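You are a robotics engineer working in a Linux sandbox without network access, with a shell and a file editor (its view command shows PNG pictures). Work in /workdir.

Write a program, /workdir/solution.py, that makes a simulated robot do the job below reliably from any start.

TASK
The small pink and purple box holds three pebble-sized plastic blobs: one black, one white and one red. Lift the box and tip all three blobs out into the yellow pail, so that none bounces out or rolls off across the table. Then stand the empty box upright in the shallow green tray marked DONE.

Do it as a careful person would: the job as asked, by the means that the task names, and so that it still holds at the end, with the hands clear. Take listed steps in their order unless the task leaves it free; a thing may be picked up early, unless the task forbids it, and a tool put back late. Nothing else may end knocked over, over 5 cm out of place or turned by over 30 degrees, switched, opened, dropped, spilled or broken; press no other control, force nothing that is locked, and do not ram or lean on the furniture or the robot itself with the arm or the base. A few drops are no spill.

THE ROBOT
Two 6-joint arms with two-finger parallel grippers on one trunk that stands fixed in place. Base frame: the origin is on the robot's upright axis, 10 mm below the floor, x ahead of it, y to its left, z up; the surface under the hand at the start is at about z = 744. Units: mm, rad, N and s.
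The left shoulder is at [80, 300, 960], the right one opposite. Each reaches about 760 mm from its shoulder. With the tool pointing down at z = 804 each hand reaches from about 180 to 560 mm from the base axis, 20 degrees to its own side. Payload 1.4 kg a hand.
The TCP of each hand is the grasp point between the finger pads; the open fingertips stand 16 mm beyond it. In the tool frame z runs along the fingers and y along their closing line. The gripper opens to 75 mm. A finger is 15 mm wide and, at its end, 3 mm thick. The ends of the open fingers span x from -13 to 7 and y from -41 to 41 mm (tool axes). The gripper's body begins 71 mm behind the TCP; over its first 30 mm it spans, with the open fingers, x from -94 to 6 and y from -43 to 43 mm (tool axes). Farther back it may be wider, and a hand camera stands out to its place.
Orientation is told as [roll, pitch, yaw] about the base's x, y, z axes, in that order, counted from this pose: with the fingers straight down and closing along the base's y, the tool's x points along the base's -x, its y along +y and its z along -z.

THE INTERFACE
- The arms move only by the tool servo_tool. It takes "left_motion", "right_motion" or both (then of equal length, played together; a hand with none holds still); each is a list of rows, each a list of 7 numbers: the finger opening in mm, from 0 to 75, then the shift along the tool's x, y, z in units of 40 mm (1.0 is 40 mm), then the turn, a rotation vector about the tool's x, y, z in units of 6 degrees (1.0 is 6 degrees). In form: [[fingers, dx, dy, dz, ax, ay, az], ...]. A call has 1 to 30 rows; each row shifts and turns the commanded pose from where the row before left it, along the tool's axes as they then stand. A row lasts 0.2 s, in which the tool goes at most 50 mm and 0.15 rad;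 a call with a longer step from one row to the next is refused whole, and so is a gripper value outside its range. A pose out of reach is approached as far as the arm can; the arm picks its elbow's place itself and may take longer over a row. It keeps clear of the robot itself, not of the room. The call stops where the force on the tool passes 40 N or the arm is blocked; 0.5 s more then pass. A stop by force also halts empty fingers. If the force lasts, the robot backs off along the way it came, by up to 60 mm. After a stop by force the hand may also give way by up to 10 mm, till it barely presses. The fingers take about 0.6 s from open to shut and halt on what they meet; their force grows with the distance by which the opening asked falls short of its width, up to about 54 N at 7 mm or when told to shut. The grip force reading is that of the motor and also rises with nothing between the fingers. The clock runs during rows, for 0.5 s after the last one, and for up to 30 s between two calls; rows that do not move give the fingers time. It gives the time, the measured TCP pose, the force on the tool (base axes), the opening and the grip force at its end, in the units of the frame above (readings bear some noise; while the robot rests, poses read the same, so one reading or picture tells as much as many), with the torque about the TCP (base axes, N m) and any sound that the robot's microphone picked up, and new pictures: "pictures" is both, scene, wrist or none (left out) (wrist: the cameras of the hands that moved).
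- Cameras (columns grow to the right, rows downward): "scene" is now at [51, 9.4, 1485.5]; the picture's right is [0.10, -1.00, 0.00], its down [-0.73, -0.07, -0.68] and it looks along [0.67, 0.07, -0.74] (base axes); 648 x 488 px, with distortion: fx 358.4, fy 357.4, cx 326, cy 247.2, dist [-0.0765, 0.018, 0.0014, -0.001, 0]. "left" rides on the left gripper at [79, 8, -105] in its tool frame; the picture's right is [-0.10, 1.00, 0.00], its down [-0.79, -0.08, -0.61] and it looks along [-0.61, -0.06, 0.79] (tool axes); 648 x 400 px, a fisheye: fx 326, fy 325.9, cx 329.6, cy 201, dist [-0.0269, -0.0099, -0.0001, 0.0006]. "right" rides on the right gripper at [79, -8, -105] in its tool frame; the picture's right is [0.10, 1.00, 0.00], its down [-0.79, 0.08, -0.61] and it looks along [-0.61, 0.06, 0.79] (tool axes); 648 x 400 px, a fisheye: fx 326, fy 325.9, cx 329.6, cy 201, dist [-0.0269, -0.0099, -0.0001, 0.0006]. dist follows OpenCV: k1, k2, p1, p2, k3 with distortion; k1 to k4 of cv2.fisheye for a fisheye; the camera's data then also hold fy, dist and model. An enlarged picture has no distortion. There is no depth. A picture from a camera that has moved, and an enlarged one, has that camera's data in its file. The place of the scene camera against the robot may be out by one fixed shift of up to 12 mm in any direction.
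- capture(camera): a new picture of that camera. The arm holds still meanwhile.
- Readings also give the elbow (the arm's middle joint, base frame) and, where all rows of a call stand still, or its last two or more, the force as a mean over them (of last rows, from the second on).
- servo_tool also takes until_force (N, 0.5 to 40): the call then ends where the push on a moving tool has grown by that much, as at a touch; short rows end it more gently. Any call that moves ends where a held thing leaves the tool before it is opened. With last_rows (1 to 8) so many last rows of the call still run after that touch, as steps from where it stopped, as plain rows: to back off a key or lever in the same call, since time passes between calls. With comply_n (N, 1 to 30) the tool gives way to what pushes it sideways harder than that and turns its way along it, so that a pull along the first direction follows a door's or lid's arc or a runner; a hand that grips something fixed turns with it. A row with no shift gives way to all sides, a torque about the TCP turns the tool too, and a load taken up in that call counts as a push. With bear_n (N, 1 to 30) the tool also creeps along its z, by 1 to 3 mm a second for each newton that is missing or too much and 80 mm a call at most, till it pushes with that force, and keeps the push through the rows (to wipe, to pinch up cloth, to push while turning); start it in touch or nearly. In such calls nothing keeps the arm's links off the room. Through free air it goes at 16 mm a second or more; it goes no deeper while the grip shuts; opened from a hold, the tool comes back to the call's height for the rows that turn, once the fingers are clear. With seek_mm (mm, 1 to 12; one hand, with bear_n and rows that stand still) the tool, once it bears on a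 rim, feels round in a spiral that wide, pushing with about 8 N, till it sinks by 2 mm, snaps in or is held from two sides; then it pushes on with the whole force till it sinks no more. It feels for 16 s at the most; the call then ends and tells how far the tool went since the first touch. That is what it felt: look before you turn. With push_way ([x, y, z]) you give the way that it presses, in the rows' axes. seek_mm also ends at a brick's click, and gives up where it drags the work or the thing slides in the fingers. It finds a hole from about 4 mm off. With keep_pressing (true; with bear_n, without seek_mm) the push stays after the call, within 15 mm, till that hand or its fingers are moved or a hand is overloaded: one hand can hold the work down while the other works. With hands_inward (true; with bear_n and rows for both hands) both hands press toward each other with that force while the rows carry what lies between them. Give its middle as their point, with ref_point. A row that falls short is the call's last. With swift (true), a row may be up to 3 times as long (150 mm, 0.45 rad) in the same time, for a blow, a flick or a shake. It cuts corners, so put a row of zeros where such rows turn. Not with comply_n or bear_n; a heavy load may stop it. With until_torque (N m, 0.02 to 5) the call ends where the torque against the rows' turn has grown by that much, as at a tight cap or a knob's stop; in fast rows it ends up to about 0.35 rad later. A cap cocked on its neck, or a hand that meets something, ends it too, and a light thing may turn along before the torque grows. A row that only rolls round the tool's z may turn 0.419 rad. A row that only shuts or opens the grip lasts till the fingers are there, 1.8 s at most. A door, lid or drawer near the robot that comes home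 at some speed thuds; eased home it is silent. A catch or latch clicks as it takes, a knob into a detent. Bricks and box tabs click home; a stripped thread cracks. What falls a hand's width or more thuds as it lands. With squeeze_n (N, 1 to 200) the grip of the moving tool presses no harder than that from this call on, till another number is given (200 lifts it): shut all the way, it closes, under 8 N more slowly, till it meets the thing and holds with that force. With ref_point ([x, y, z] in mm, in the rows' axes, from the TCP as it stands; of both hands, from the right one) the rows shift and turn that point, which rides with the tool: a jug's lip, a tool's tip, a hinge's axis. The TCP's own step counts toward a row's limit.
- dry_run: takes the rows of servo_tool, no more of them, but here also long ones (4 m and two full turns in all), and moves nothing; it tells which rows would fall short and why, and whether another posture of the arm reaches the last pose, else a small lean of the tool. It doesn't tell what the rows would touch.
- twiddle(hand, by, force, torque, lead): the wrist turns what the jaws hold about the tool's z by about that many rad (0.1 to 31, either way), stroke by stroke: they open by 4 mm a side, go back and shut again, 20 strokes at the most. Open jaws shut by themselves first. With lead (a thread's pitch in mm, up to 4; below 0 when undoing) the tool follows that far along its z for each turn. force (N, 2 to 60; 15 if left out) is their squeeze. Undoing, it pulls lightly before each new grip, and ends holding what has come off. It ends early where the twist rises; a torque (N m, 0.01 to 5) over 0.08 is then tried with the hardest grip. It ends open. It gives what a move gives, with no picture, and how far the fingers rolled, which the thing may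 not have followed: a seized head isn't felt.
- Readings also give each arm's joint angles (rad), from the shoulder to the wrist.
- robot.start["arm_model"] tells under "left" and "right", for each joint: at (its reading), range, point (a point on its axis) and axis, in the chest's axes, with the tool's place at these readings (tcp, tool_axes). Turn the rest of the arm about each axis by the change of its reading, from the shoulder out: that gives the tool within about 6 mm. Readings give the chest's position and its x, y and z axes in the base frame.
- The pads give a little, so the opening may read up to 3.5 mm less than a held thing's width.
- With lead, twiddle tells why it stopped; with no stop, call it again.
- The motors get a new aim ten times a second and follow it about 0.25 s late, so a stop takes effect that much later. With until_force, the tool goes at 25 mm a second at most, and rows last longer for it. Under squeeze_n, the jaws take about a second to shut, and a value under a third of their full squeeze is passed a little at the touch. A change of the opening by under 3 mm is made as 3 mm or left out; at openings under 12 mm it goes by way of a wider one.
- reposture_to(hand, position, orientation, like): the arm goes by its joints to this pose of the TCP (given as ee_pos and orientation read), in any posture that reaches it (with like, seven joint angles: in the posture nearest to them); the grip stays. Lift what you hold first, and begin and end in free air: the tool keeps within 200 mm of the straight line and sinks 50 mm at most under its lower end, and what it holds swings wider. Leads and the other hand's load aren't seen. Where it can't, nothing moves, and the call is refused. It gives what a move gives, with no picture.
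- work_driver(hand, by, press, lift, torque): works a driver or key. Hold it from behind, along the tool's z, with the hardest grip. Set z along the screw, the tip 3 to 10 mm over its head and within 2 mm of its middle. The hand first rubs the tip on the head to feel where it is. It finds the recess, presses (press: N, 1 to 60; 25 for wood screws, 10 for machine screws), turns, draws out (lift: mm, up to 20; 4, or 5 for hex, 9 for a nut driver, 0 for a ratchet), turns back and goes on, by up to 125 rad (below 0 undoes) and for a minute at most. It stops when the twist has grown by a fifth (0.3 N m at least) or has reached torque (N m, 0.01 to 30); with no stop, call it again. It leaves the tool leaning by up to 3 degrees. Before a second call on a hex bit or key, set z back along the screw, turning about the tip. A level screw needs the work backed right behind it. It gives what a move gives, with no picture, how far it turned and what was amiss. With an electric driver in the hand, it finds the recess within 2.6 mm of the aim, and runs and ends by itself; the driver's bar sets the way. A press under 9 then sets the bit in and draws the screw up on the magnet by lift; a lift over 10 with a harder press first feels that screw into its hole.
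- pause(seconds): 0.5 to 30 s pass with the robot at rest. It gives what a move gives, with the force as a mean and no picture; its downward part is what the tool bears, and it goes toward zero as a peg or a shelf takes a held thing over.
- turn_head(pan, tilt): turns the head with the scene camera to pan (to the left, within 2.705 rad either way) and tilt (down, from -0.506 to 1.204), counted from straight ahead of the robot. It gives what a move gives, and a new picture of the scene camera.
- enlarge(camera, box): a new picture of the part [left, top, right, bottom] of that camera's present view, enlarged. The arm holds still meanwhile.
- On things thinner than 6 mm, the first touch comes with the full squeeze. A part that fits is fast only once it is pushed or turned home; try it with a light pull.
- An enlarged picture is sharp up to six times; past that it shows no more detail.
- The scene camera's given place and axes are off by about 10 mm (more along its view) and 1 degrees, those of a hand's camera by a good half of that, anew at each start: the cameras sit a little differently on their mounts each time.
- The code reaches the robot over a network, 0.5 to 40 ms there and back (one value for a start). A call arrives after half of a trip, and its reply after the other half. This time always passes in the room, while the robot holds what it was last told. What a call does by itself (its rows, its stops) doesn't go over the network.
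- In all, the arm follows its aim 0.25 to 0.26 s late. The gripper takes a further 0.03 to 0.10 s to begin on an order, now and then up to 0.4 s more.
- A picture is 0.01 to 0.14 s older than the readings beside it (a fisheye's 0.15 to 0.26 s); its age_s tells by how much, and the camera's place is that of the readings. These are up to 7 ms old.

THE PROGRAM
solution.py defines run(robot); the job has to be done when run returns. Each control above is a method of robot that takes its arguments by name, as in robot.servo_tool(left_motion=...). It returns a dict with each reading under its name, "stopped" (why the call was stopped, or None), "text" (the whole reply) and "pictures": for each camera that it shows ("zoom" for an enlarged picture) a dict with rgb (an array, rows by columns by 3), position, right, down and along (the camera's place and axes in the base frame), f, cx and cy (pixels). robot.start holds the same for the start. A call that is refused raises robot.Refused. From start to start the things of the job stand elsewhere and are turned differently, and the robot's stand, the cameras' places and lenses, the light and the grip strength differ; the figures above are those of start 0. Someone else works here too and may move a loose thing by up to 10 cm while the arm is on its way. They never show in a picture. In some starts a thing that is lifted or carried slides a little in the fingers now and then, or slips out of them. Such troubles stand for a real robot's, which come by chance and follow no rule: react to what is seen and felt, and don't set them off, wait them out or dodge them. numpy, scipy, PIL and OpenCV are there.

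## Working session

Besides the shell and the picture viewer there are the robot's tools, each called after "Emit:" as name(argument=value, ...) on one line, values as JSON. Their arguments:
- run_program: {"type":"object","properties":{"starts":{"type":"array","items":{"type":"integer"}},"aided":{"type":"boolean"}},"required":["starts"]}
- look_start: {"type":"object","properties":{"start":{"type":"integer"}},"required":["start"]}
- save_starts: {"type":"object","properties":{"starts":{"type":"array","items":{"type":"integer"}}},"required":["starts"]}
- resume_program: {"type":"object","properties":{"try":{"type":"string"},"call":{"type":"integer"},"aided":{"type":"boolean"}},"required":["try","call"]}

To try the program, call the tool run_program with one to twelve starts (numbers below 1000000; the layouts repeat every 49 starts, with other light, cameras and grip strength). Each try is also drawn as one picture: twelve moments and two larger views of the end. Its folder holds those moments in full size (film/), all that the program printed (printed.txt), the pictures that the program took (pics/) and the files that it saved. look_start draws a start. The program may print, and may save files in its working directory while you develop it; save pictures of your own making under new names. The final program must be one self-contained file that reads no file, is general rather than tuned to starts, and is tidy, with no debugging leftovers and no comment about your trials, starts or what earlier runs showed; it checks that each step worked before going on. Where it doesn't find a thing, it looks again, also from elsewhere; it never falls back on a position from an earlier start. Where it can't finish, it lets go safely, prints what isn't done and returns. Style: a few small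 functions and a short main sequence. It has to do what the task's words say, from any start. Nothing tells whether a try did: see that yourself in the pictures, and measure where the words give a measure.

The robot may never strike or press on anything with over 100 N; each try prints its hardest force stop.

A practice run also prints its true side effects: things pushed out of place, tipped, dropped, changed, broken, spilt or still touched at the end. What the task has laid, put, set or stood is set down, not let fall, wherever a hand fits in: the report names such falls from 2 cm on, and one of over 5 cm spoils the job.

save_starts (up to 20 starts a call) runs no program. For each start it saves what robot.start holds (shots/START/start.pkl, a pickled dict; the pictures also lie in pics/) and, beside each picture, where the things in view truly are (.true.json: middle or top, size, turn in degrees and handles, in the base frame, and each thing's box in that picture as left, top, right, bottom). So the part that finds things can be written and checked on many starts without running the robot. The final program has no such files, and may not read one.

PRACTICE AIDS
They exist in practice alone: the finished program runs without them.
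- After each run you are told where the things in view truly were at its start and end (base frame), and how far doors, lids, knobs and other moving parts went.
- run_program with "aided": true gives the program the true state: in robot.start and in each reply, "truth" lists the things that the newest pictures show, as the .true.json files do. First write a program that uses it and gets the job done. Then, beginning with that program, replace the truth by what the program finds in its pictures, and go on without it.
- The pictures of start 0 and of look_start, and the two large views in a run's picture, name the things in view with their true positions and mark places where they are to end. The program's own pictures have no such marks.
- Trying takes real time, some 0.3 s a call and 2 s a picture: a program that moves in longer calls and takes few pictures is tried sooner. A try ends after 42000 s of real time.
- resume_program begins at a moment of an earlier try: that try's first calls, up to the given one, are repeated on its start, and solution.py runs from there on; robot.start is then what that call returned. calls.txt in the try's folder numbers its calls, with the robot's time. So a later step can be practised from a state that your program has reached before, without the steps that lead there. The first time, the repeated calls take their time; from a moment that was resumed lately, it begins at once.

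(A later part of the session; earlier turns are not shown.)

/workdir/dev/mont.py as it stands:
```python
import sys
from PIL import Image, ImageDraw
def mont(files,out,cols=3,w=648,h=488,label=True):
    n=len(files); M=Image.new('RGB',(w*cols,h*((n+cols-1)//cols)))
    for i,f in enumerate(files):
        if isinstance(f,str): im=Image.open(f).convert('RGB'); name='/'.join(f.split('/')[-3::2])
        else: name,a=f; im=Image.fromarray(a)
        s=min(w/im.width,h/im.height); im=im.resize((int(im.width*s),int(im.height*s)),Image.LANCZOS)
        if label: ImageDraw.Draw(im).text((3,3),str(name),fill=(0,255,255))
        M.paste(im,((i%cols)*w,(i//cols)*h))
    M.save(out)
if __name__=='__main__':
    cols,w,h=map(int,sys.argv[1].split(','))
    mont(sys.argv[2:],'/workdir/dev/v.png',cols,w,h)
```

Emit:
run_program(starts=[1003,1010,1017,1024,1031,1038])

```text
start 1003: the program ran to its end; ended at 218 s after 118 calls; force stops 0; side effects: none; picture: runs/023_start1003/film.png
truly, at the start (base frame, mm): small printed box middle [532.0, 260.0, 749.0], turned -6.0 degrees; small pail middle [583.0, 159.0, 780.0], turned 82.0 degrees; purge blob middle [532.0, 259.0, 741.0], turned -96.0 degrees; purge blob middle [555.0, 257.0, 741.0], turned -96.0 degrees; purge blob middle [511.0, 261.0, 741.0], turned -96.0 degrees; print tray middle [573.0, -129.0, 745.0], turned 166.0 degrees; open printer console cover middle [564.0, 396.0, 817.0], turned to -0.0 degrees (shut 0.0, open 150.0); open printer start button middle [583.0, 366.0, 802.0], slid to -0.0 (shut 0.0, open 3.0); open printer stop button middle [583.0, 366.0, 775.0], slid to -0.0 (shut 0.0, open 3.0); open printer file dial middle [577.0, 411.0, 788.0], turned to 0.0 degrees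 (shut 0.0, open 120.0); green flexi lizard second link middle [616.0, -318.0, 735.0], turned to -0.0 degrees (shut 0.0, open 28.0); green flexi lizard first link middle [613.0, -339.0, 735.0], turned to 0.0 degrees (shut 0.0, open 28.0); green flexi lizard third link middle [618.0, -297.0, 734.0], turned to -0.0 degrees (shut 0.0, open 28.0); flexi lizard middle [611.0, -368.0, 738.0], turned -96.0 degrees; green flexi lizard fourth link middle [620.0, -277.0, 734.0], turned to 0.0 degrees (shut 0.0, open 28.0); small pail wire handle middle [608.0, 156.0, 786.0], turned to -0.0 degrees (shut 0.0, open 138.0)
truly, at the end (base frame, mm): small printed box middle [555.0, -118.0, 753.0], turned 166.0 degrees; small pail middle [582.0, 160.0, 780.0], turned 82.0 degrees; print tray middle [573.0, -129.0, 745.0], turned 166.0 degrees; open printer console cover middle [564.0, 396.0, 817.0], turned to -0.0 degrees (shut 0.0, open 150.0); open printer stop button middle [583.0, 366.0, 775.0], slid to -0.0 (shut 0.0, open 3.0); flexi lizard middle [611.0, -368.0, 738.0], turned -96.0 degrees; green flexi lizard first link middle [613.0, -339.0, 735.0], turned to 0.0 degrees (shut 0.0, open 28.0); green flexi lizard second link middle [616.0, -318.0, 735.0], turned to -0.0 degrees (shut 0.0, open 28.0); print tray middle [616.0, -522.0, 745.0], turned -96.0 degrees; green flexi lizard third link middle [618.0, -297.0, 734.0], turned to -0.0 degrees (shut 0.0, open 28.0); green flexi lizard fourth link middle [620.0, -277.0, 734.0], turned to 0.0 degrees (shut 0.0, open 28.0); green flexi lizard fifth link middle [622.0, -256.0, 733.0], turned to -0.0 degrees (shut 0.0, open 28.0)
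truly, parts that move: open printer console cover turns from 0 (shut) to 150 (open) degrees: -0 at the start, -0 to -0 on the way, -0 at the end; open printer start button slides from 0 (shut) to 3 (open) mm: -0 at the start, -0 to -0 on the way, -0 at the end; open printer stop button slides from 0 (shut) to 3 (open) mm: -0 at the start, -0 to -0 on the way, -0 at the end; open printer file dial turns from 0 (shut) to 120 (open) degrees: 0 at the start, 0 to 0 on the way, 0 at the end; green flexi lizard second link turns from 0 (shut) to 28 (open) degrees: -0 at the start, -0 to -0 on the way, -0 at the end; green flexi lizard first link turns from 0 (shut) to 28 (open) degrees: 0 at the start, 0 to 0 on the way, 0 at the end; green flexi lizard third link turns from 0 (shut) to 28 (open) degrees: -0 at the start, -0 to -0 on the way, -0 at the end; green flexi lizard fourth link turns from 0 (shut) to 28 (open) degrees: 0 at the start, 0 to 0 on the way, 0 at the end
Setback: the box slipped out of the fingers

start 1010: the program ran to its end; ended at 180 s after 95 calls; force stops 0; side effects: none; picture: runs/023_start1010/film.png
truly, at the start (base frame, mm): small printed box middle [479.0, 299.0, 764.0], turned 4.0 degrees; small pail middle [592.0, 203.0, 795.0], turned -4.0 degrees; purge blob middle [479.0, 299.0, 756.0], turned -86.0 degrees; purge blob middle [502.0, 300.0, 756.0], turned -86.0 degrees; purge blob middle [458.0, 298.0, 756.0], turned -86.0 degrees; print tray middle [501.0, -40.0, 760.0], turned 100.0 degrees; open printer console cover middle [488.0, 439.0, 832.0], turned to -0.0 degrees (shut 0.0, open 150.0); small pail wire handle middle [590.0, 177.0, 801.0], turned to -0.0 degrees (shut 0.0, open 138.0); doll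 shoe middle [625.0, 392.0, 781.0], turned -86.0 degrees; green flexi lizard first link middle [656.0, -278.0, 750.0], turned to 0.0 degrees (shut 0.0, open 28.0); flexi lizard middle [658.0, -307.0, 753.0], turned -86.0 degrees; green flexi lizard second link middle [655.0, -257.0, 750.0], turned to -0.0 degrees (shut 0.0, open 28.0); green flexi lizard third link middle [654.0, -236.0, 750.0], turned to -0.0 degrees (shut 0.0, open 28.0); printed tray middle [655.0, 397.0, 776.0], turned -80.0 degrees; green flexi lizard fourth link middle [652.0, -215.0, 749.0], turned to 0.0 degrees (shut 0.0, open 28.0); green flexi lizard fifth link middle [651.0, -194.0, 749.0], turned to -0.0 degrees (shut 0.0, open 28.0)
truly, at the end (base frame, mm): small printed box middle [499.0, -41.0, 768.0], turned -79.0 degrees; small pail middle [592.0, 203.0, 795.0], turned -4.0 degrees; print tray middle [501.0, -40.0, 760.0], turned 100.0 degrees; open printer console cover middle [488.0, 439.0, 832.0], turned to -0.0 degrees (shut 0.0, open 150.0); build plate middle [542.0, 657.0, 844.0], turned -82.0 degrees; open printer bed middle [549.0, 658.0, 829.0], slid to -0.0 (shut 0.0, open 160.0); doll shoe middle [625.0, 392.0, 781.0], turned -86.0 degrees; open printer print head middle [641.0, 521.0, 975.0], slid to 148.0 (shut 0.0, open 150.0); printed tray middle [655.0, 397.0, 776.0], turned -80.0 degrees
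truly, parts that move: open printer console cover turns from 0 (shut) to 150 (open) degrees: -0 at the start, -0 to -0 on the way, -0 at the end; small pail wire handle turns from 0 (shut) to 138 (open) degrees: -0 at the start, -0 to -0 on the way, -0 at the end; green flexi lizard first link turns from 0 (shut) to 28 (open) degrees: 0 at the start, 0 to 0 on the way, 0 at the end; green flexi lizard second link turns from 0 (shut) to 28 (open) degrees: -0 at the start, -0 to -0 on the way, -0 at the end; green flexi lizard third link turns from 0 (shut) to 28 (open) degrees: -0 at the start, -0 to -0 on the way, -0 at the end; green flexi lizard fourth link turns from 0 (shut) to 28 (open) degrees: 0 at the start, 0 to 0 on the way, 0 at the end; green flexi lizard fifth link turns from 0 (shut) to 28 (open) degrees: -0 at the start, -0 to -0 on the way, -0 at the end; open printer bed slides from 0 (shut) to 160 (open) mm: -0 at the start, -0 to -0 on the way, -0 at the end

start 1017: the program ran to its end; ended at 194 s after 102 calls; force stops 0; side effects: none; picture: runs/023_start1017/film.png
truly, at the start (base frame, mm): small printed box middle [530.0, 258.0, 748.0], turned 0.0 degrees; small pail middle [623.0, 61.0, 779.0], turned -164.0 degrees; purge blob middle [530.0, 257.0, 740.0], turned -90.0 degrees; purge blob middle [553.0, 257.0, 740.0], turned -90.0 degrees; purge blob middle [509.0, 257.0, 740.0], turned -90.0 degrees; print tray middle [476.0, -314.0, 744.0], turned 88.0 degrees; open printer console cover middle [549.0, 396.0, 815.0], turned to -0.0 degrees (shut 0.0, open 150.0); open printer start button middle [570.0, 369.0, 801.0], slid to -0.0 (shut 0.0, open 3.0); open printer stop button middle [570.0, 369.0,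 774.0], slid to -0.0 (shut 0.0, open 3.0); green flexi lizard second link middle [671.0, -309.0, 734.0], turned to -0.0 degrees (shut 0.0, open 28.0); green flexi lizard third link middle [671.0, -288.0, 733.0], turned to -0.0 degrees (shut 0.0, open 28.0); green flexi lizard first link middle [671.0, -330.0, 734.0], turned to 0.0 degrees (shut 0.0, open 28.0); doll shoe middle [683.0, 341.0, 765.0], turned -90.0 degrees; green flexi lizard fourth link middle [671.0, -267.0, 733.0], turned to 0.0 degrees (shut 0.0, open 28.0); flexi lizard middle [671.0, -359.0, 737.0], turned -90.0 degrees; green flexi lizard fifth link middle [671.0, -246.0, 732.0], turned to -0.0 degrees (shut 0.0, open 28.0)
truly, at the end (base frame, mm): small printed box middle [481.0, -316.0, 752.0], turned -93.0 degrees; small pail middle [622.0, 61.0, 779.0], turned -164.0 degrees; print tray middle [476.0, -314.0, 744.0], turned 88.0 degrees; open printer console cover middle [549.0, 396.0, 815.0], turned to -0.0 degrees (shut 0.0, open 150.0); open printer stop button middle [570.0, 369.0, 774.0], slid to -0.0 (shut 0.0, open 3.0); build plate middle [616.0, 611.0, 828.0], turned -86.0 degrees; open printer bed middle [624.0, 611.0, 813.0], slid to -0.0 (shut 0.0, open 160.0)
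truly, parts that move: open printer console cover turns from 0 (shut) to 150 (open) degrees: -0 at the start, -0 to -0 on the way, -0 at the end; open printer start button slides from 0 (shut) to 3 (open) mm: -0 at the start, -0 to -0 on the way, -0 at the end; open printer stop button slides from 0 (shut) to 3 (open) mm: -0 at the start, -0 to -0 on the way, -0 at the end; green flexi lizard second link turns from 0 (shut) to 28 (open) degrees: -0 at the start, -0 to -0 on the way, -0 at the end; green flexi lizard third link turns from 0 (shut) to 28 (open) degrees: -0 at the start, -0 to -0 on the way, -0 at the end; green flexi lizard first link turns from 0 (shut) to 28 (open) degrees: 0 at the start, 0 to 0 on the way, 0 at the end; green flexi lizard fourth link turns from 0 (shut) to 28 (open) degrees: 0 at the start, 0 to 0 on the way, 0 at the end; green flexi lizard fifth link turns from 0 (shut) to 28 (open) degrees: -0 at the start, -0 to -0 on the way, -0 at the end

start 1024: the program ran to its end; ended at 215 s after 118 calls; force stops 0; side effects: none; picture: runs/023_start1024/film.png
truly, at the start (base frame, mm): small printed box middle [509.0, 347.0, 757.0], turned 5.0 degrees; small pail middle [683.0, 181.0, 788.0], turned 75.0 degrees; purge blob middle [509.0, 347.0, 749.0], turned -85.0 degrees; purge blob middle [532.0, 348.0, 749.0], turned -85.0 degrees; print tray middle [518.0, 38.0, 753.0], turned 131.0 degrees; open printer console cover middle [516.0, 487.0, 824.0], turned to -0.0 degrees (shut 0.0, open 150.0); flexi lizard middle [702.0, -256.0, 746.0], turned -85.0 degrees; green flexi lizard first link middle [699.0, -227.0, 743.0], turned to 0.0 degrees (shut 0.0, open 28.0); build plate middle [565.0, 706.0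, 837.0], turned -81.0 degrees; green flexi lizard second link middle [698.0, -206.0, 743.0], turned to -0.0 degrees (shut 0.0, open 28.0); open printer bed middle [572.0, 707.0, 822.0], slid to -0.0 (shut 0.0, open 160.0); green flexi lizard third link middle [696.0, -185.0, 742.0], turned to -0.0 degrees (shut 0.0, open 28.0); green flexi lizard fourth link middle [694.0, -164.0, 742.0], turned to 0.0 degrees (shut 0.0, open 28.0); green flexi lizard fifth link middle [692.0, -143.0, 741.0], turned to -0.0 degrees (shut 0.0, open 28.0); print tray middle [735.0, -406.0, 753.0], turned -85.0 degrees; open printer middle [623.0, 687.0, 975.0], turned -81.0 degrees
truly, at the end (base frame, mm): small printed box middle [516.0, 36.0, 761.0], turned -49.0 degrees; small pail middle [683.0, 182.0, 788.0], turned 75.0 degrees; print tray middle [518.0, 38.0, 753.0], turned 131.0 degrees; open printer console cover middle [516.0, 487.0, 824.0], turned to -0.0 degrees (shut 0.0, open 150.0); doll shoe middle [654.0, 443.0, 774.0], turned -85.0 degrees; open printer print head middle [667.0, 572.0, 968.0], slid to 148.0 (shut 0.0, open 150.0); build plate middle [565.0, 706.0, 837.0], turned -81.0 degrees
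truly, parts that move: open printer console cover turns from 0 (shut) to 150 (open) degrees: -0 at the start, -0 to -0 on the way, -0 at the end; green flexi lizard first link turns from 0 (shut) to 28 (open) degrees: 0 at the start, 0 to 0 on the way, 0 at the end; green flexi lizard second link turns from 0 (shut) to 28 (open) degrees: -0 at the start, -0 to -0 on the way, -0 at the end; open printer bed slides from 0 (shut) to 160 (open) mm: -0 at the start, -0 to -0 on the way, -0 at the end; green flexi lizard third link turns from 0 (shut) to 28 (open) degrees: -0 at the start, -0 to -0 on the way, -0 at the end; green flexi lizard fourth link turns from 0 (shut) to 28 (open) degrees: 0 at the start, 0 to 0 on the way, 0 at the end; green flexi lizard fifth link turns from 0 (shut) to 28 (open) degrees: -0 at the start, -0 to -0 on the way, -0 at the end; open printer print head slides from 0 (shut) to 150 (open) mm: 148 at the start, 148 to 148 on the way, 148 at the end

start 1031: the program ran to its end; ended at 192 s after 100 calls; force stops 0; side effects: none; picture: runs/023_start1031/film.png
truly, at the start (base frame, mm): small printed box middle [498.0, 275.0, 761.0], turned -6.0 degrees; small pail middle [601.0, 143.0, 792.0], turned -124.0 degrees; purge blob middle [498.0, 274.0, 753.0], turned -96.0 degrees; purge blob middle [521.0, 272.0, 753.0], turned -96.0 degrees; purge blob middle [477.0, 276.0, 753.0], turned -96.0 degrees; print tray middle [372.0, -241.0, 757.0], turned -86.0 degrees; open printer console cover middle [531.0, 411.0, 829.0], turned to -0.0 degrees (shut 0.0, open 150.0); open printer start button middle [549.0, 381.0, 814.0], slid to -0.0 (shut 0.0, open 3.0); open printer stop button middle [549.0, 381.0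, 787.0], slid to -0.0 (shut 0.0, open 3.0); open printer file dial middle [543.0, 426.0, 800.0], turned to 0.0 degrees (shut 0.0, open 120.0); green flexi lizard first link middle [579.0, -324.0, 747.0], turned to 0.0 degrees (shut 0.0, open 28.0); green flexi lizard second link middle [582.0, -303.0, 747.0], turned to -0.0 degrees (shut 0.0, open 28.0); flexi lizard middle [577.0, -353.0, 750.0], turned -96.0 degrees; green flexi lizard third link middle [584.0, -282.0, 747.0], turned to -0.0 degrees (shut 0.0, open 28.0); green flexi lizard fourth link middle [586.0, -262.0, 746.0], turned to 0.0 degrees (shut 0.0, open 28.0); green flexi lizard fifth link middle [588.0, -241.0, 746.0], turned to -0.0 degrees (shut 0.0, open 28.0)
truly, at the end (base frame, mm): small printed box middle [371.0, -255.0, 765.0], turned 94.0 degrees; small pail middle [601.0, 143.0, 792.0], turned -124.0 degrees; print tray middle [372.0, -241.0, 757.0], turned -86.0 degrees; open printer console cover middle [531.0, 411.0, 829.0], turned to -0.0 degrees (shut 0.0, open 150.0); open printer stop button middle [549.0, 381.0, 787.0], slid to -0.0 (shut 0.0, open 3.0); flexi lizard middle [577.0, -353.0, 750.0], turned -96.0 degrees; green flexi lizard first link middle [579.0, -324.0, 747.0], turned to 0.0 degrees (shut 0.0, open 28.0); green flexi lizard second link middle [582.0, -303.0, 747.0], turned to -0.0 degrees (shut 0.0, open 28.0); print tray middle [582.0, -507.0, 757.0], turned -96.0 degrees; green flexi lizard third link middle [584.0, -282.0, 747.0], turned to -0.0 degrees (shut 0.0, open 28.0); green flexi lizard fourth link middle [586.0, -262.0, 746.0], turned to 0.0 degrees (shut 0.0, open 28.0); green flexi lizard fifth link middle [588.0, -241.0, 746.0], turned to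 -0.0 degrees (shut 0.0, open 28.0); small pail wire handle middle [579.0, 158.0, 798.0], turned to -0.0 degrees (shut 0.0, open 138.0); doll shoe middle [658.0, 342.0, 778.0], turned -96.0 degrees; build plate middle [619.0, 617.0, 841.0], turned -92.0 degrees; open printer print head middle [694.0, 467.0, 972.0], slid to 148.0 (shut 0.0, open 150.0)
truly, parts that move: open printer console cover turns from 0 (shut) to 150 (open) degrees: -0 at the start, -0 to -0 on the way, -0 at the end; open printer start button slides from 0 (shut) to 3 (open) mm: -0 at the start, -0 to -0 on the way, -0 at the end; open printer stop button slides from 0 (shut) to 3 (open) mm: -0 at the start, -0 to -0 on the way, -0 at the end; open printer file dial turns from 0 (shut) to 120 (open) degrees: 0 at the start, 0 to 0 on the way, 0 at the end; green flexi lizard first link turns from 0 (shut) to 28 (open) degrees: 0 at the start, 0 to 0 on the way, 0 at the end; green flexi lizard second link turns from 0 (shut) to 28 (open) degrees: -0 at the start, -0 to -0 on the way, -0 at the end; green flexi lizard third link turns from 0 (shut) to 28 (open) degrees: -0 at the start, -0 to -0 on the way, -0 at the end; green flexi lizard fourth link turns from 0 (shut) to 28 (open) degrees: 0 at the start, 0 to 0 on the way, 0 at the end

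start 1038: the program ran to its end; ended at 197 s after 104 calls; force stops 0; side effects: none; picture: runs/023_start1038/film.png
truly, at the start (base frame, mm): small printed box middle [543.0, 209.0, 753.0], turned -6.0 degrees; small pail middle [621.0, 47.0, 785.0], turned -68.0 degrees; purge blob middle [543.0, 208.0, 745.0], turned -96.0 degrees; purge blob middle [565.0, 206.0, 745.0], turned -96.0 degrees; print tray middle [408.0, -300.0, 749.0], turned 85.0 degrees; open printer console cover middle [576.0, 345.0, 821.0], turned to -0.0 degrees (shut 0.0, open 150.0); open printer start button middle [594.0, 315.0, 806.0], slid to -0.0 (shut 0.0, open 3.0); open printer stop button middle [594.0, 315.0, 779.0], slid to -0.0 (shut 0.0, open 3.0); green flexi lizard fourth link middle [627.0, -328.0, 738.0], turned to 0.0 degrees (shut 0.0, open 28.0); green flexi lizard fifth link middle [629.0, -307.0, 738.0], turned to -0.0 degrees (shut 0.0, open 28.0); green flexi lizard third link middle [624.0, -349.0, 739.0], turned to -0.0 degrees (shut 0.0, open 28.0); green flexi lizard second link middle [622.0, -370.0, 739.0], turned to -0.0 degrees (shut 0.0, open 28.0); green flexi lizard first link middle [620.0, -391.0, 740.0], turned to 0.0 degrees (shut 0.0, open 28.0); flexi lizard middle [617.0, -419.0, 743.0], turned -96.0 degrees; doll shoe middle [703.0, 275.0, 770.0], turned -96.0 degrees; small pail wire handle middle [597.0, 37.0, 791.0], turned to -0.0 degrees (shut 0.0, open 138.0)
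truly, at the end (base frame, mm): small printed box middle [405.0, -306.0, 757.0], turned 85.0 degrees; small pail middle [621.0, 47.0, 785.0], turned -67.0 degrees; print tray middle [408.0, -300.0, 749.0], turned 85.0 degrees; open printer console cover middle [576.0, 345.0, 821.0], turned to -0.0 degrees (shut 0.0, open 150.0); flexi lizard middle [617.0, -419.0, 743.0], turned -96.0 degrees; green flexi lizard first link middle [620.0, -391.0, 740.0], turned to 0.0 degrees (shut 0.0, open 28.0); green flexi lizard second link middle [622.0, -370.0, 739.0], turned to -0.0 degrees (shut 0.0, open 28.0); green flexi lizard third link middle [624.0, -349.0, 739.0], turned to -0.0 degrees (shut 0.0, open 28.0); green flexi lizard fourth link middle [627.0, -328.0, 738.0], turned to 0.0 degrees (shut 0.0, open 28.0); green flexi lizard fifth link middle [629.0, -307.0, 738.0], turned to -0.0 degrees (shut 0.0, open 28.0)
truly, parts that move: open printer console cover turns from 0 (shut) to 150 (open) degrees: -0 at the start, -0 to -0 on the way, -0 at the end; open printer start button slides from 0 (shut) to 3 (open) mm: -0 at the start, -0 to -0 on the way, -0 at the end; open printer stop button slides from 0 (shut) to 3 (open) mm: -0 at the start, -0 to -0 on the way, -0 at the end; green flexi lizard fourth link turns from 0 (shut) to 28 (open) degrees: 0 at the start, 0 to 0 on the way, 0 at the end; green flexi lizard fifth link turns from 0 (shut) to 28 (open) degrees: -0 at the start, -0 to -0 on the way, -0 at the end; green flexi lizard third link turns from 0 (shut) to 28 (open) degrees: -0 at the start, -0 to -0 on the way, -0 at the end; green flexi lizard second link turns from 0 (shut) to 28 (open) degrees: -0 at the start, -0 to -0 on the way, -0 at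 the end; green flexi lizard first link turns from 0 (shut) to 28 (open) degrees: 0 at the start, 0 to 0 on the way, 0 at the end
```

Emit:
run_program(starts=[1045,1057,1064,1071,1083,1090])

```text
start 1045: the program ran to its end; ended at 187 s after 101 calls; force stops 0; side effects: none; picture: runs/024_start1045/film.png
truly, at the start (base frame, mm): small printed box middle [474.0, 242.0, 757.0], turned 0.0 degrees; small pail middle [548.0, 13.0, 788.0], turned 120.0 degrees; purge blob middle [474.0, 241.0, 749.0], turned -90.0 degrees; purge blob middle [497.0, 241.0, 749.0], turned -90.0 degrees; purge blob middle [453.0, 241.0, 749.0], turned -90.0 degrees; print tray middle [423.0, -241.0, 753.0], turned 148.0 degrees; open printer console cover middle [493.0, 380.0, 824.0], turned to -0.0 degrees (shut 0.0, open 150.0); doll shoe middle [627.0, 324.0, 774.0], turned -90.0 degrees; green flexi lizard third link middle [614.0, -305.0, 742.0], turned to -0.0 degrees (shut 0.0, open 28.0); green flexi lizard second link middle [614.0, -326.0, 743.0], turned to -0.0 degrees (shut 0.0, open 28.0); green flexi lizard fourth link middle [614.0, -284.0, 742.0], turned to 0.0 degrees (shut 0.0, open 28.0); green flexi lizard first link middle [614.0, -347.0, 743.0], turned to 0.0 degrees (shut 0.0, open 28.0); green flexi lizard fifth link middle [614.0, -263.0, 741.0], turned to -0.0 degrees (shut 0.0, open 28.0); flexi lizard middle [614.0, -376.0, 746.0], turned -90.0 degrees; printed tray middle [656.0, 327.0, 769.0], turned -84.0 degrees; open printer print head middle [650.0, 452.0, 968.0], slid to 148.0 (shut 0.0, open 150.0)
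truly, at the end (base frame, mm): small printed box middle [425.0, -239.0, 761.0], turned -32.0 degrees; small pail middle [548.0, 13.0, 788.0], turned 120.0 degrees; print tray middle [423.0, -241.0, 753.0], turned 148.0 degrees; open printer console cover middle [493.0, 380.0, 824.0], turned to -0.0 degrees (shut 0.0, open 150.0); open printer file dial middle [504.0, 397.0, 796.0], turned to 0.0 degrees (shut 0.0, open 120.0); open printer start button middle [514.0, 352.0, 810.0], slid to -0.0 (shut 0.0, open 3.0); open printer stop button middle [514.0, 352.0, 783.0], slid to -0.0 (shut 0.0, open 3.0); build plate middle [560.0, 594.0, 837.0], turned -86.0 degrees; open printer bed middle [568.0, 595.0, 822.0], slid to -0.0 (shut 0.0, open 160.0); open printer print head middle [650.0, 452.0, 968.0], slid to 148.0 (shut 0.0, open 150.0); flexi lizard middle [614.0, -376.0, 746.0], turned -90.0 degrees; green flexi lizard first link middle [614.0, -347.0, 743.0], turned to 0.0 degrees (shut 0.0, open 28.0); green flexi lizard second link middle [614.0, -326.0, 743.0], turned to -0.0 degrees (shut 0.0, open 28.0); green flexi lizard third link middle [614.0, -305.0, 742.0], turned to -0.0 degrees (shut 0.0, open 28.0); doll shoe middle [627.0, 324.0, 774.0], turned -90.0 degrees; green flexi lizard fourth link middle [614.0, -284.0, 742.0], turned to 0.0 degrees (shut 0.0, open 28.0)
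truly, parts that move: open printer console cover turns from 0 (shut) to 150 (open) degrees: -0 at the start, -0 to -0 on the way, -0 at the end; green flexi lizard third link turns from 0 (shut) to 28 (open) degrees: -0 at the start, -0 to -0 on the way, -0 at the end; green flexi lizard second link turns from 0 (shut) to 28 (open) degrees: -0 at the start, -0 to -0 on the way, -0 at the end; green flexi lizard fourth link turns from 0 (shut) to 28 (open) degrees: 0 at the start, 0 to 0 on the way, 0 at the end; green flexi lizard first link turns from 0 (shut) to 28 (open) degrees: 0 at the start, 0 to 0 on the way, 0 at the end; green flexi lizard fifth link turns from 0 (shut) to 28 (open) degrees: -0 at the start, -0 to -0 on the way, -0 at the end; open printer print head slides from 0 (shut) to 150 (open) mm: 148 at the start, 148 to 148 on the way, 148 at the end; open printer bed slides from 0 (shut) to 160 (open) mm: -0 at the start, -0 to -0 on the way, -0 at the end

start 1057: the program ran to its end; ended at 183 s after 95 calls; force stops 0; side effects: none; picture: runs/024_start1057/film.png
truly, at the start (base frame, mm): small printed box middle [459.0, 261.0, 753.0], turned 0.0 degrees; small pail middle [609.0, 74.0, 784.0], turned -106.0 degrees; purge blob middle [459.0, 261.0, 745.0], turned -90.0 degrees; purge blob middle [482.0, 261.0, 745.0], turned -90.0 degrees; purge blob middle [438.0, 261.0, 745.0], turned -90.0 degrees; print tray middle [417.0, -185.0, 749.0], turned -127.0 degrees; open printer console cover middle [478.0, 400.0, 821.0], turned to -0.0 degrees (shut 0.0, open 150.0); green flexi lizard second link middle [601.0, -305.0, 739.0], turned to -0.0 degrees (shut 0.0, open 28.0); green flexi lizard third link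 middle [600.0, -284.0, 739.0], turned to -0.0 degrees (shut 0.0, open 28.0); green flexi lizard first link middle [601.0, -326.0, 740.0], turned to 0.0 degrees (shut 0.0, open 28.0); doll shoe middle [612.0, 345.0, 770.0], turned -90.0 degrees; green flexi lizard fourth link middle [600.0, -263.0, 738.0], turned to 0.0 degrees (shut 0.0, open 28.0); flexi lizard middle [601.0, -355.0, 743.0], turned -90.0 degrees; green flexi lizard fifth link middle [600.0, -242.0, 738.0], turned to -0.0 degrees (shut 0.0, open 28.0); printed tray middle [641.0, 348.0, 765.0], turned -84.0 degrees; open printer print head middle [635.0, 472.0, 965.0], slid to 148.0 (shut 0.0, open 150.0)
truly, at the end (base frame, mm): small printed box middle [410.0, -185.0, 757.0], turned 53.0 degrees; small pail middle [609.0, 74.0, 784.0], turned -106.0 degrees; print tray middle [417.0, -185.0, 749.0], turned -127.0 degrees; open printer console cover middle [478.0, 400.0, 821.0], turned to -0.0 degrees (shut 0.0, open 150.0); open printer stop button middle [499.0, 372.0, 779.0], slid to -0.0 (shut 0.0, open 3.0); build plate middle [545.0, 614.0, 833.0], turned -86.0 degrees; open printer bed middle [552.0, 615.0, 818.0], slid to -0.0 (shut 0.0, open 160.0); open printer print head middle [635.0, 472.0, 965.0], slid to 148.0 (shut 0.0, open 150.0); doll shoe middle [612.0, 345.0, 770.0], turned -90.0 degrees; flexi lizard middle [601.0, -355.0, 743.0], turned -90.0 degrees; green flexi lizard first link middle [601.0, -326.0, 740.0], turned to 0.0 degrees (shut 0.0, open 28.0); green flexi lizard second link middle [601.0, -305.0, 739.0], turned to -0.0 degrees (shut 0.0, open 28.0); green flexi lizard third link middle [600.0, -284.0, 739.0], turned to -0.0 degrees (shut 0.0, open 28.0); printed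 tray middle [641.0, 348.0, 765.0], turned -84.0 degrees; green flexi lizard fourth link middle [600.0, -263.0, 738.0], turned to 0.0 degrees (shut 0.0, open 28.0); print tray middle [621.0, -508.0, 749.0], turned -90.0 degrees
truly, parts that move: open printer console cover turns from 0 (shut) to 150 (open) degrees: -0 at the start, -0 to -0 on the way, -0 at the end; green flexi lizard second link turns from 0 (shut) to 28 (open) degrees: -0 at the start, -0 to -0 on the way, -0 at the end; green flexi lizard third link turns from 0 (shut) to 28 (open) degrees: -0 at the start, -0 to -0 on the way, -0 at the end; green flexi lizard first link turns from 0 (shut) to 28 (open) degrees: 0 at the start, 0 to 0 on the way, 0 at the end; green flexi lizard fourth link turns from 0 (shut) to 28 (open) degrees: 0 at the start, 0 to 0 on the way, 0 at the end; green flexi lizard fifth link turns from 0 (shut) to 28 (open) degrees: -0 at the start, -0 to -0 on the way, -0 at the end; open printer print head slides from 0 (shut) to 150 (open) mm: 148 at the start, 148 to 148 on the way, 148 at the end; open printer bed slides from 0 (shut) to 160 (open) mm: -0 at the start, -0 to -0 on the way, -0 at the end

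start 1064: the program ran to its end; ended at 182 s after 97 calls; force stops 0; side effects: none; picture: runs/024_start1064/film.png
truly, at the start (base frame, mm): small printed box middle [466.0, 345.0, 745.0], turned 6.0 degrees; small pail middle [543.0, 119.0, 777.0], turned 125.0 degrees; purge blob middle [466.0, 344.0, 737.0], turned -84.0 degrees; purge blob middle [489.0, 347.0, 737.0], turned -84.0 degrees; purge blob middle [445.0, 342.0, 737.0], turned -84.0 degrees; print tray middle [525.0, -221.0, 741.0], turned 28.0 degrees; open printer console cover middle [471.0, 485.0, 813.0], turned to -0.0 degrees (shut 0.0, open 150.0); doll shoe middle [610.0, 442.0, 762.0], turned -84.0 degrees; flexi lizard middle [665.0, -256.0, 735.0], turned -84.0 degrees; green flexi lizard first link middle [662.0, -227.0, 732.0], turned to 0.0 degrees (shut 0.0, open 28.0); printed tray middle [639.0, 448.0, 757.0], turned -78.0 degrees; green flexi lizard second link middle [660.0, -206.0, 731.0], turned to -0.0 degrees (shut 0.0, open 28.0); green flexi lizard third link middle [658.0, -185.0, 731.0], turned to -0.0 degrees (shut 0.0, open 28.0); green flexi lizard fourth link middle [656.0, -164.0, 730.0], turned to 0.0 degrees (shut 0.0, open 28.0); green flexi lizard fifth link middle [654.0, -143.0, 730.0], turned to -0.0 degrees (shut 0.0, open 28.0); doll shoe middle [668.0, 454.0, 762.0], turned -84.0 degrees
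truly, at the end (base frame, mm): small printed box middle [531.0, -218.0, 749.0], turned 27.0 degrees; small pail middle [543.0, 119.0, 777.0], turned 125.0 degrees; print tray middle [525.0, -221.0, 741.0], turned 28.0 degrees; open printer console cover middle [471.0, 485.0, 813.0], turned to -0.0 degrees (shut 0.0, open 150.0); doll shoe middle [610.0, 442.0, 762.0], turned -84.0 degrees; open printer print head middle [621.0, 572.0, 957.0], slid to 148.0 (shut 0.0, open 150.0); build plate middle [518.0, 704.0, 825.0], turned -80.0 degrees; open printer bed middle [525.0, 705.0, 811.0], slid to -0.0 (shut 0.0, open 160.0); printed tray middle [639.0, 448.0, 757.0], turned -78.0 degrees; small pail wire handle middle [564.0, 134.0, 783.0], turned to -0.0 degrees (shut 0.0, open 138.0)
truly, parts that move: open printer console cover turns from 0 (shut) to 150 (open) degrees: -0 at the start, -0 to -0 on the way, -0 at the end; green flexi lizard first link turns from 0 (shut) to 28 (open) degrees: 0 at the start, 0 to 0 on the way, 0 at the end; green flexi lizard second link turns from 0 (shut) to 28 (open) degrees: -0 at the start, -0 to -0 on the way, -0 at the end; green flexi lizard third link turns from 0 (shut) to 28 (open) degrees: -0 at the start, -0 to -0 on the way, -0 at the end; green flexi lizard fourth link turns from 0 (shut) to 28 (open) degrees: 0 at the start, 0 to 0 on the way, 0 at the end; green flexi lizard fifth link turns from 0 (shut) to 28 (open) degrees: -0 at the start, -0 to -0 on the way, -0 at the end; open printer print head slides from 0 (shut) to 150 (open) mm: 148 at the start, 148 to 148 on the way, 148 at the end; open printer bed slides from 0 (shut) to 160 (open) mm: -0 at the start, -0 to -0 on the way, -0 at the end

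start 1071: the program ran to its end; ended at 199 s after 100 calls; force stops 0; side effects: none; picture: runs/024_start1071/film.png
truly, at the start (base frame, mm): small printed box middle [468.0, 285.0, 758.0], turned 4.0 degrees; small pail middle [557.0, 48.0, 789.0], turned 105.0 degrees; purge blob middle [468.0, 285.0, 750.0], turned -86.0 degrees; purge blob middle [491.0, 287.0, 750.0], turned -86.0 degrees; purge blob middle [447.0, 283.0, 750.0], turned -86.0 degrees; print tray middle [504.0, -241.0, 754.0], turned 123.0 degrees; open printer console cover middle [476.0, 425.0, 826.0], turned to -0.0 degrees (shut 0.0, open 150.0); open printer stop button middle [500.0, 399.0, 784.0], slid to -0.0 (shut 0.0, open 3.0); doll shoe middle [614.0, 379.0, 775.0], turned -86.0 degrees; green flexi lizard first link middle [651.0, -291.0, 745.0], turned to 0.0 degrees (shut 0.0, open 28.0); green flexi lizard second link middle [650.0, -270.0, 744.0], turned to -0.0 degrees (shut 0.0, open 28.0); green flexi lizard third link middle [648.0, -249.0, 744.0], turned to -0.0 degrees (shut 0.0, open 28.0); flexi lizard middle [654.0, -319.0, 748.0], turned -86.0 degrees; printed tray middle [643.0, 385.0, 770.0], turned -80.0 degrees; green flexi lizard fourth link middle [647.0, -228.0, 743.0], turned to 0.0 degrees (shut 0.0, open 28.0); green flexi lizard fifth link middle [645.0, -207.0, 743.0], turned to -0.0 degrees (shut 0.0, open 28.0)
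truly, at the end (base frame, mm): small printed box middle [503.0, -235.0, 762.0], turned -58.0 degrees; small pail middle [557.0, 48.0, 789.0], turned 105.0 degrees; print tray middle [504.0, -241.0, 754.0], turned 123.0 degrees; open printer console cover middle [476.0, 425.0, 826.0], turned to -0.0 degrees (shut 0.0, open 150.0); build plate middle [528.0, 644.0, 838.0], turned -82.0 degrees; open printer bed middle [535.0, 645.0, 824.0], slid to -0.0 (shut 0.0, open 160.0); open printer print head middle [628.0, 509.0, 970.0], slid to 148.0 (shut 0.0, open 150.0); doll shoe middle [614.0, 379.0, 775.0], turned -86.0 degrees; printed tray middle [643.0, 385.0, 770.0], turned -80.0 degrees
truly, parts that move: open printer console cover turns from 0 (shut) to 150 (open) degrees: -0 at the start, -0 to -0 on the way, -0 at the end; open printer stop button slides from 0 (shut) to 3 (open) mm: -0 at the start, -0 to -0 on the way, -0 at the end; green flexi lizard first link turns from 0 (shut) to 28 (open) degrees: 0 at the start, 0 to 0 on the way, 0 at the end; green flexi lizard second link turns from 0 (shut) to 28 (open) degrees: -0 at the start, -0 to -0 on the way, -0 at the end; green flexi lizard third link turns from 0 (shut) to 28 (open) degrees: -0 at the start, -0 to -0 on the way, -0 at the end; green flexi lizard fourth link turns from 0 (shut) to 28 (open) degrees: 0 at the start, 0 to 0 on the way, 0 at the end; green flexi lizard fifth link turns from 0 (shut) to 28 (open) degrees: -0 at the start, -0 to -0 on the way, -0 at the end; open printer bed slides from 0 (shut) to 160 (open) mm: -0 at the start, -0 to -0 on the way, -0 at the end

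start 1083: the program ran to its end; ended at 185 s after 100 calls; force stops 0; side effects: none; picture: runs/024_start1083/film.png
truly, at the start (base frame, mm): small printed box middle [458.0, 255.0, 763.0], turned 0.0 degrees; small pail middle [590.0, 6.0, 795.0], turned 23.0 degrees; purge blob middle [458.0, 254.0, 755.0], turned -90.0 degrees; purge blob middle [481.0, 254.0, 755.0], turned -90.0 degrees; purge blob middle [437.0, 255.0, 755.0], turned -90.0 degrees; print tray middle [507.0, -136.0, 759.0], turned 14.0 degrees; open printer console cover middle [477.0, 393.0, 831.0], turned to -0.0 degrees (shut 0.0, open 150.0); open printer stop button middle [498.0, 366.0, 789.0], slid to -0.0 (shut 0.0, open 3.0); green flexi lizard second link middle [595.0, -313.0, 749.0], turned to -0.0 degrees (shut 0.0, open 28.0); green flexi lizard third link middle [595.0, -292.0, 749.0], turned to -0.0 degrees (shut 0.0, open 28.0); green flexi lizard first link middle [594.0, -334.0, 750.0], turned to 0.0 degrees (shut 0.0, open 28.0); doll shoe middle [611.0, 337.0, 780.0], turned -90.0 degrees; green flexi lizard fourth link middle [595.0, -271.0, 748.0], turned to 0.0 degrees (shut 0.0, open 28.0); flexi lizard middle [594.0, -363.0, 753.0], turned -90.0 degrees; green flexi lizard fifth link middle [595.0, -250.0, 748.0], turned to -0.0 degrees (shut 0.0, open 28.0); printed tray middle [640.0, 340.0, 775.0], turned -84.0 degrees
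truly, at the end (base frame, mm): small printed box middle [497.0, -143.0, 767.0], turned -166.0 degrees; small pail middle [590.0, 6.0, 795.0], turned 23.0 degrees; print tray middle [507.0, -136.0, 759.0], turned 14.0 degrees; open printer console cover middle [477.0, 393.0, 831.0], turned to -0.0 degrees (shut 0.0, open 150.0); build plate middle [546.0, 607.0, 843.0], turned -86.0 degrees; open printer bed middle [553.0, 608.0, 829.0], slid to -0.0 (shut 0.0, open 160.0); open printer print head middle [635.0, 465.0, 975.0], slid to 148.0 (shut 0.0, open 150.0); flexi lizard middle [594.0, -363.0, 753.0], turned -90.0 degrees; green flexi lizard first link middle [594.0, -334.0, 750.0], turned to 0.0 degrees (shut 0.0, open 28.0); doll shoe middle [611.0, 337.0, 780.0], turned -90.0 degrees; green flexi lizard second link middle [595.0, -313.0, 749.0], turned to -0.0 degrees (shut 0.0, open 28.0); green flexi lizard third link middle [595.0, -292.0, 749.0], turned to -0.0 degrees (shut 0.0, open 28.0); green flexi lizard fourth link middle [595.0, -271.0, 748.0], turned to 0.0 degrees (shut 0.0, open 28.0); green flexi lizard fifth link middle [595.0, -250.0, 748.0], turned to -0.0 degrees (shut 0.0, open 28.0); print tray middle [613.0, -516.0, 759.0], turned -90.0 degrees; printed tray middle [640.0, 340.0, 775.0], turned -84.0 degrees
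truly, parts that move: open printer console cover turns from 0 (shut) to 150 (open) degrees: -0 at the start, -0 to -0 on the way, -0 at the end; open printer stop button slides from 0 (shut) to 3 (open) mm: -0 at the start, -0 to -0 on the way, -0 at the end; green flexi lizard second link turns from 0 (shut) to 28 (open) degrees: -0 at the start, -0 to -0 on the way, -0 at the end; green flexi lizard third link turns from 0 (shut) to 28 (open) degrees: -0 at the start, -0 to -0 on the way, -0 at the end; green flexi lizard first link turns from 0 (shut) to 28 (open) degrees: 0 at the start, 0 to 0 on the way, 0 at the end; green flexi lizard fourth link turns from 0 (shut) to 28 (open) degrees: 0 at the start, 0 to 0 on the way, 0 at the end; green flexi lizard fifth link turns from 0 (shut) to 28 (open) degrees: -0 at the start, -0 to -0 on the way, -0 at the end; open printer bed slides from 0 (shut) to 160 (open) mm: -0 at the start, -0 to -0 on the way, -0 at the end

start 1090: the program ran to its end; ended at 180 s after 98 calls; force stops 0; side effects: none; picture: runs/024_start1090/film.png
truly, at the start (base frame, mm): small printed box middle [480.0, 311.0, 760.0], turned 2.0 degrees; small pail middle [562.0, 211.0, 791.0], turned -95.0 degrees; purge blob middle [480.0, 311.0, 752.0], turned -88.0 degrees; purge blob middle [503.0, 311.0, 752.0], turned -88.0 degrees; purge blob middle [459.0, 310.0, 752.0], turned -88.0 degrees; print tray middle [481.0, -248.0, 756.0], turned -156.0 degrees; open printer console cover middle [494.0, 450.0, 828.0], turned to -0.0 degrees (shut 0.0, open 150.0); small pail wire handle middle [536.0, 213.0, 797.0], turned to -0.0 degrees (shut 0.0, open 138.0); flexi lizard middle [639.0, -301.0, 749.0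], turned -88.0 degrees; green flexi lizard first link middle [638.0, -272.0, 746.0], turned to 0.0 degrees (shut 0.0, open 28.0); doll shoe middle [629.0, 399.0, 777.0], turned -88.0 degrees; green flexi lizard second link middle [637.0, -251.0, 746.0], turned to -0.0 degrees (shut 0.0, open 28.0); green flexi lizard third link middle [636.0, -230.0, 745.0], turned to -0.0 degrees (shut 0.0, open 28.0); green flexi lizard fourth link middle [636.0, -209.0, 745.0], turned to 0.0 degrees (shut 0.0, open 28.0); green flexi lizard fifth link middle [635.0, -188.0, 744.0], turned to -0.0 degrees (shut 0.0, open 28.0); printed tray middle [659.0, 403.0, 772.0], turned -82.0 degrees
truly, at the end (base frame, mm): small printed box middle [482.0, -248.0, 764.0], turned -155.0 degrees; small pail middle [561.0, 211.0, 791.0], turned -95.0 degrees; print tray middle [481.0, -248.0, 756.0], turned -156.0 degrees; open printer console cover middle [494.0, 450.0, 828.0], turned to -0.0 degrees (shut 0.0, open 150.0); small pail wire handle middle [535.0, 213.0, 797.0], turned to -0.0 degrees (shut 0.0, open 138.0); build plate middle [555.0, 666.0, 840.0], turned -84.0 degrees; doll shoe middle [629.0, 399.0, 777.0], turned -88.0 degrees; open printer print head middle [649.0, 527.0, 971.0], slid to 148.0 (shut 0.0, open 150.0); open printer bed middle [562.0, 667.0, 825.0], slid to -0.0 (shut 0.0, open 160.0); flexi lizard middle [639.0, -301.0, 749.0], turned -88.0 degrees; printed tray middle [659.0, 403.0, 772.0], turned -82.0 degrees
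truly, parts that move: open printer console cover turns from 0 (shut) to 150 (open) degrees: -0 at the start, -0 to -0 on the way, -0 at the end; small pail wire handle turns from 0 (shut) to 138 (open) degrees: -0 at the start, -0 to -0 on the way, -0 at the end; green flexi lizard first link turns from 0 (shut) to 28 (open) degrees: 0 at the start, 0 to 0 on the way, 0 at the end; green flexi lizard second link turns from 0 (shut) to 28 (open) degrees: -0 at the start, -0 to -0 on the way, -0 at the end; green flexi lizard third link turns from 0 (shut) to 28 (open) degrees: -0 at the start, -0 to -0 on the way, -0 at the end; green flexi lizard fourth link turns from 0 (shut) to 28 (open) degrees: 0 at the start, 0 to 0 on the way, 0 at the end; green flexi lizard fifth link turns from 0 (shut) to 28 (open) degrees: -0 at the start, -0 to -0 on the way, -0 at the end; open printer print head slides from 0 (shut) to 150 (open) mm: 148 at the start, 148 to 148 on the way, 148 at the end
Setback: the box slipped out of the fingers
```

```bash
cd /workdir; ls runs/024_start1090 runs/024_start1090/film | head -30 | tr '\n' ' '; echo; ls runs/024_start1090/pics | tr '\n' ' ' | cut -c1-900; cd dev; python - <<'E'
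import glob,numpy as np
from PIL import Image
from mont import mont
L=[]
for d in sorted(glob.glob('/workdir/runs/02[34]_*')):
    f=sorted(glob.glob(d+'/pics/*scene.png')+glob.glob(d+'/pics/*scene.jpg'))[-1]
    L.append((d[-9:],np.ascontiguousarray(np.asarray(Image.open(f).convert('RGB'))[120:320,170:510])))
mont(L,'v.png',3,600,353)
E
```

```text
runs/024_start1090: calls.txt film film.png pics printed.txt solution.py  runs/024_start1090/film: 00_0s.png 01_13s.png 02_29s.png 03_41s.png 04_56s.png 05_68s.png 06_90s.png 07_108s.png 08_123s.png 09_139s.png 10_162s.png 11_180s.png 
000_left.json 000_left.png 000_right.json 000_right.png 000_scene.json 000_scene.png 003_scene.json 003_scene.png 004_scene.json 004_scene.png 006_left.json 006_left.png 012_left.json 012_left.png 021_left.json 021_left.png 022_scene.json 022_scene.png 029_scene.json 029_scene.png 030_scene.json 030_scene.png 033_left.json 033_left.png 036_left.json 036_left.png 041_left.json 041_left.png 043_scene.json 043_scene.png 048_left.json 048_left.png 051_left.json 051_left.png 054_left.json 054_left.png 059_left.json 059_left.png 064_left.json 064_left.png 068_left.json 068_left.png 078_left.json 078_left.png 079_scene.json 079_scene.png 082_left.json 082_left.png 091_scene.json 091_scene.png 095_right.json 095_right.png 099_right.json 099_right.png 105_right.json 105_right.png 106_scene.json 106_scene.png 108_right.json 108_right.png 110_right.json 110_right.png 119_right.json 119_right.png 12
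```

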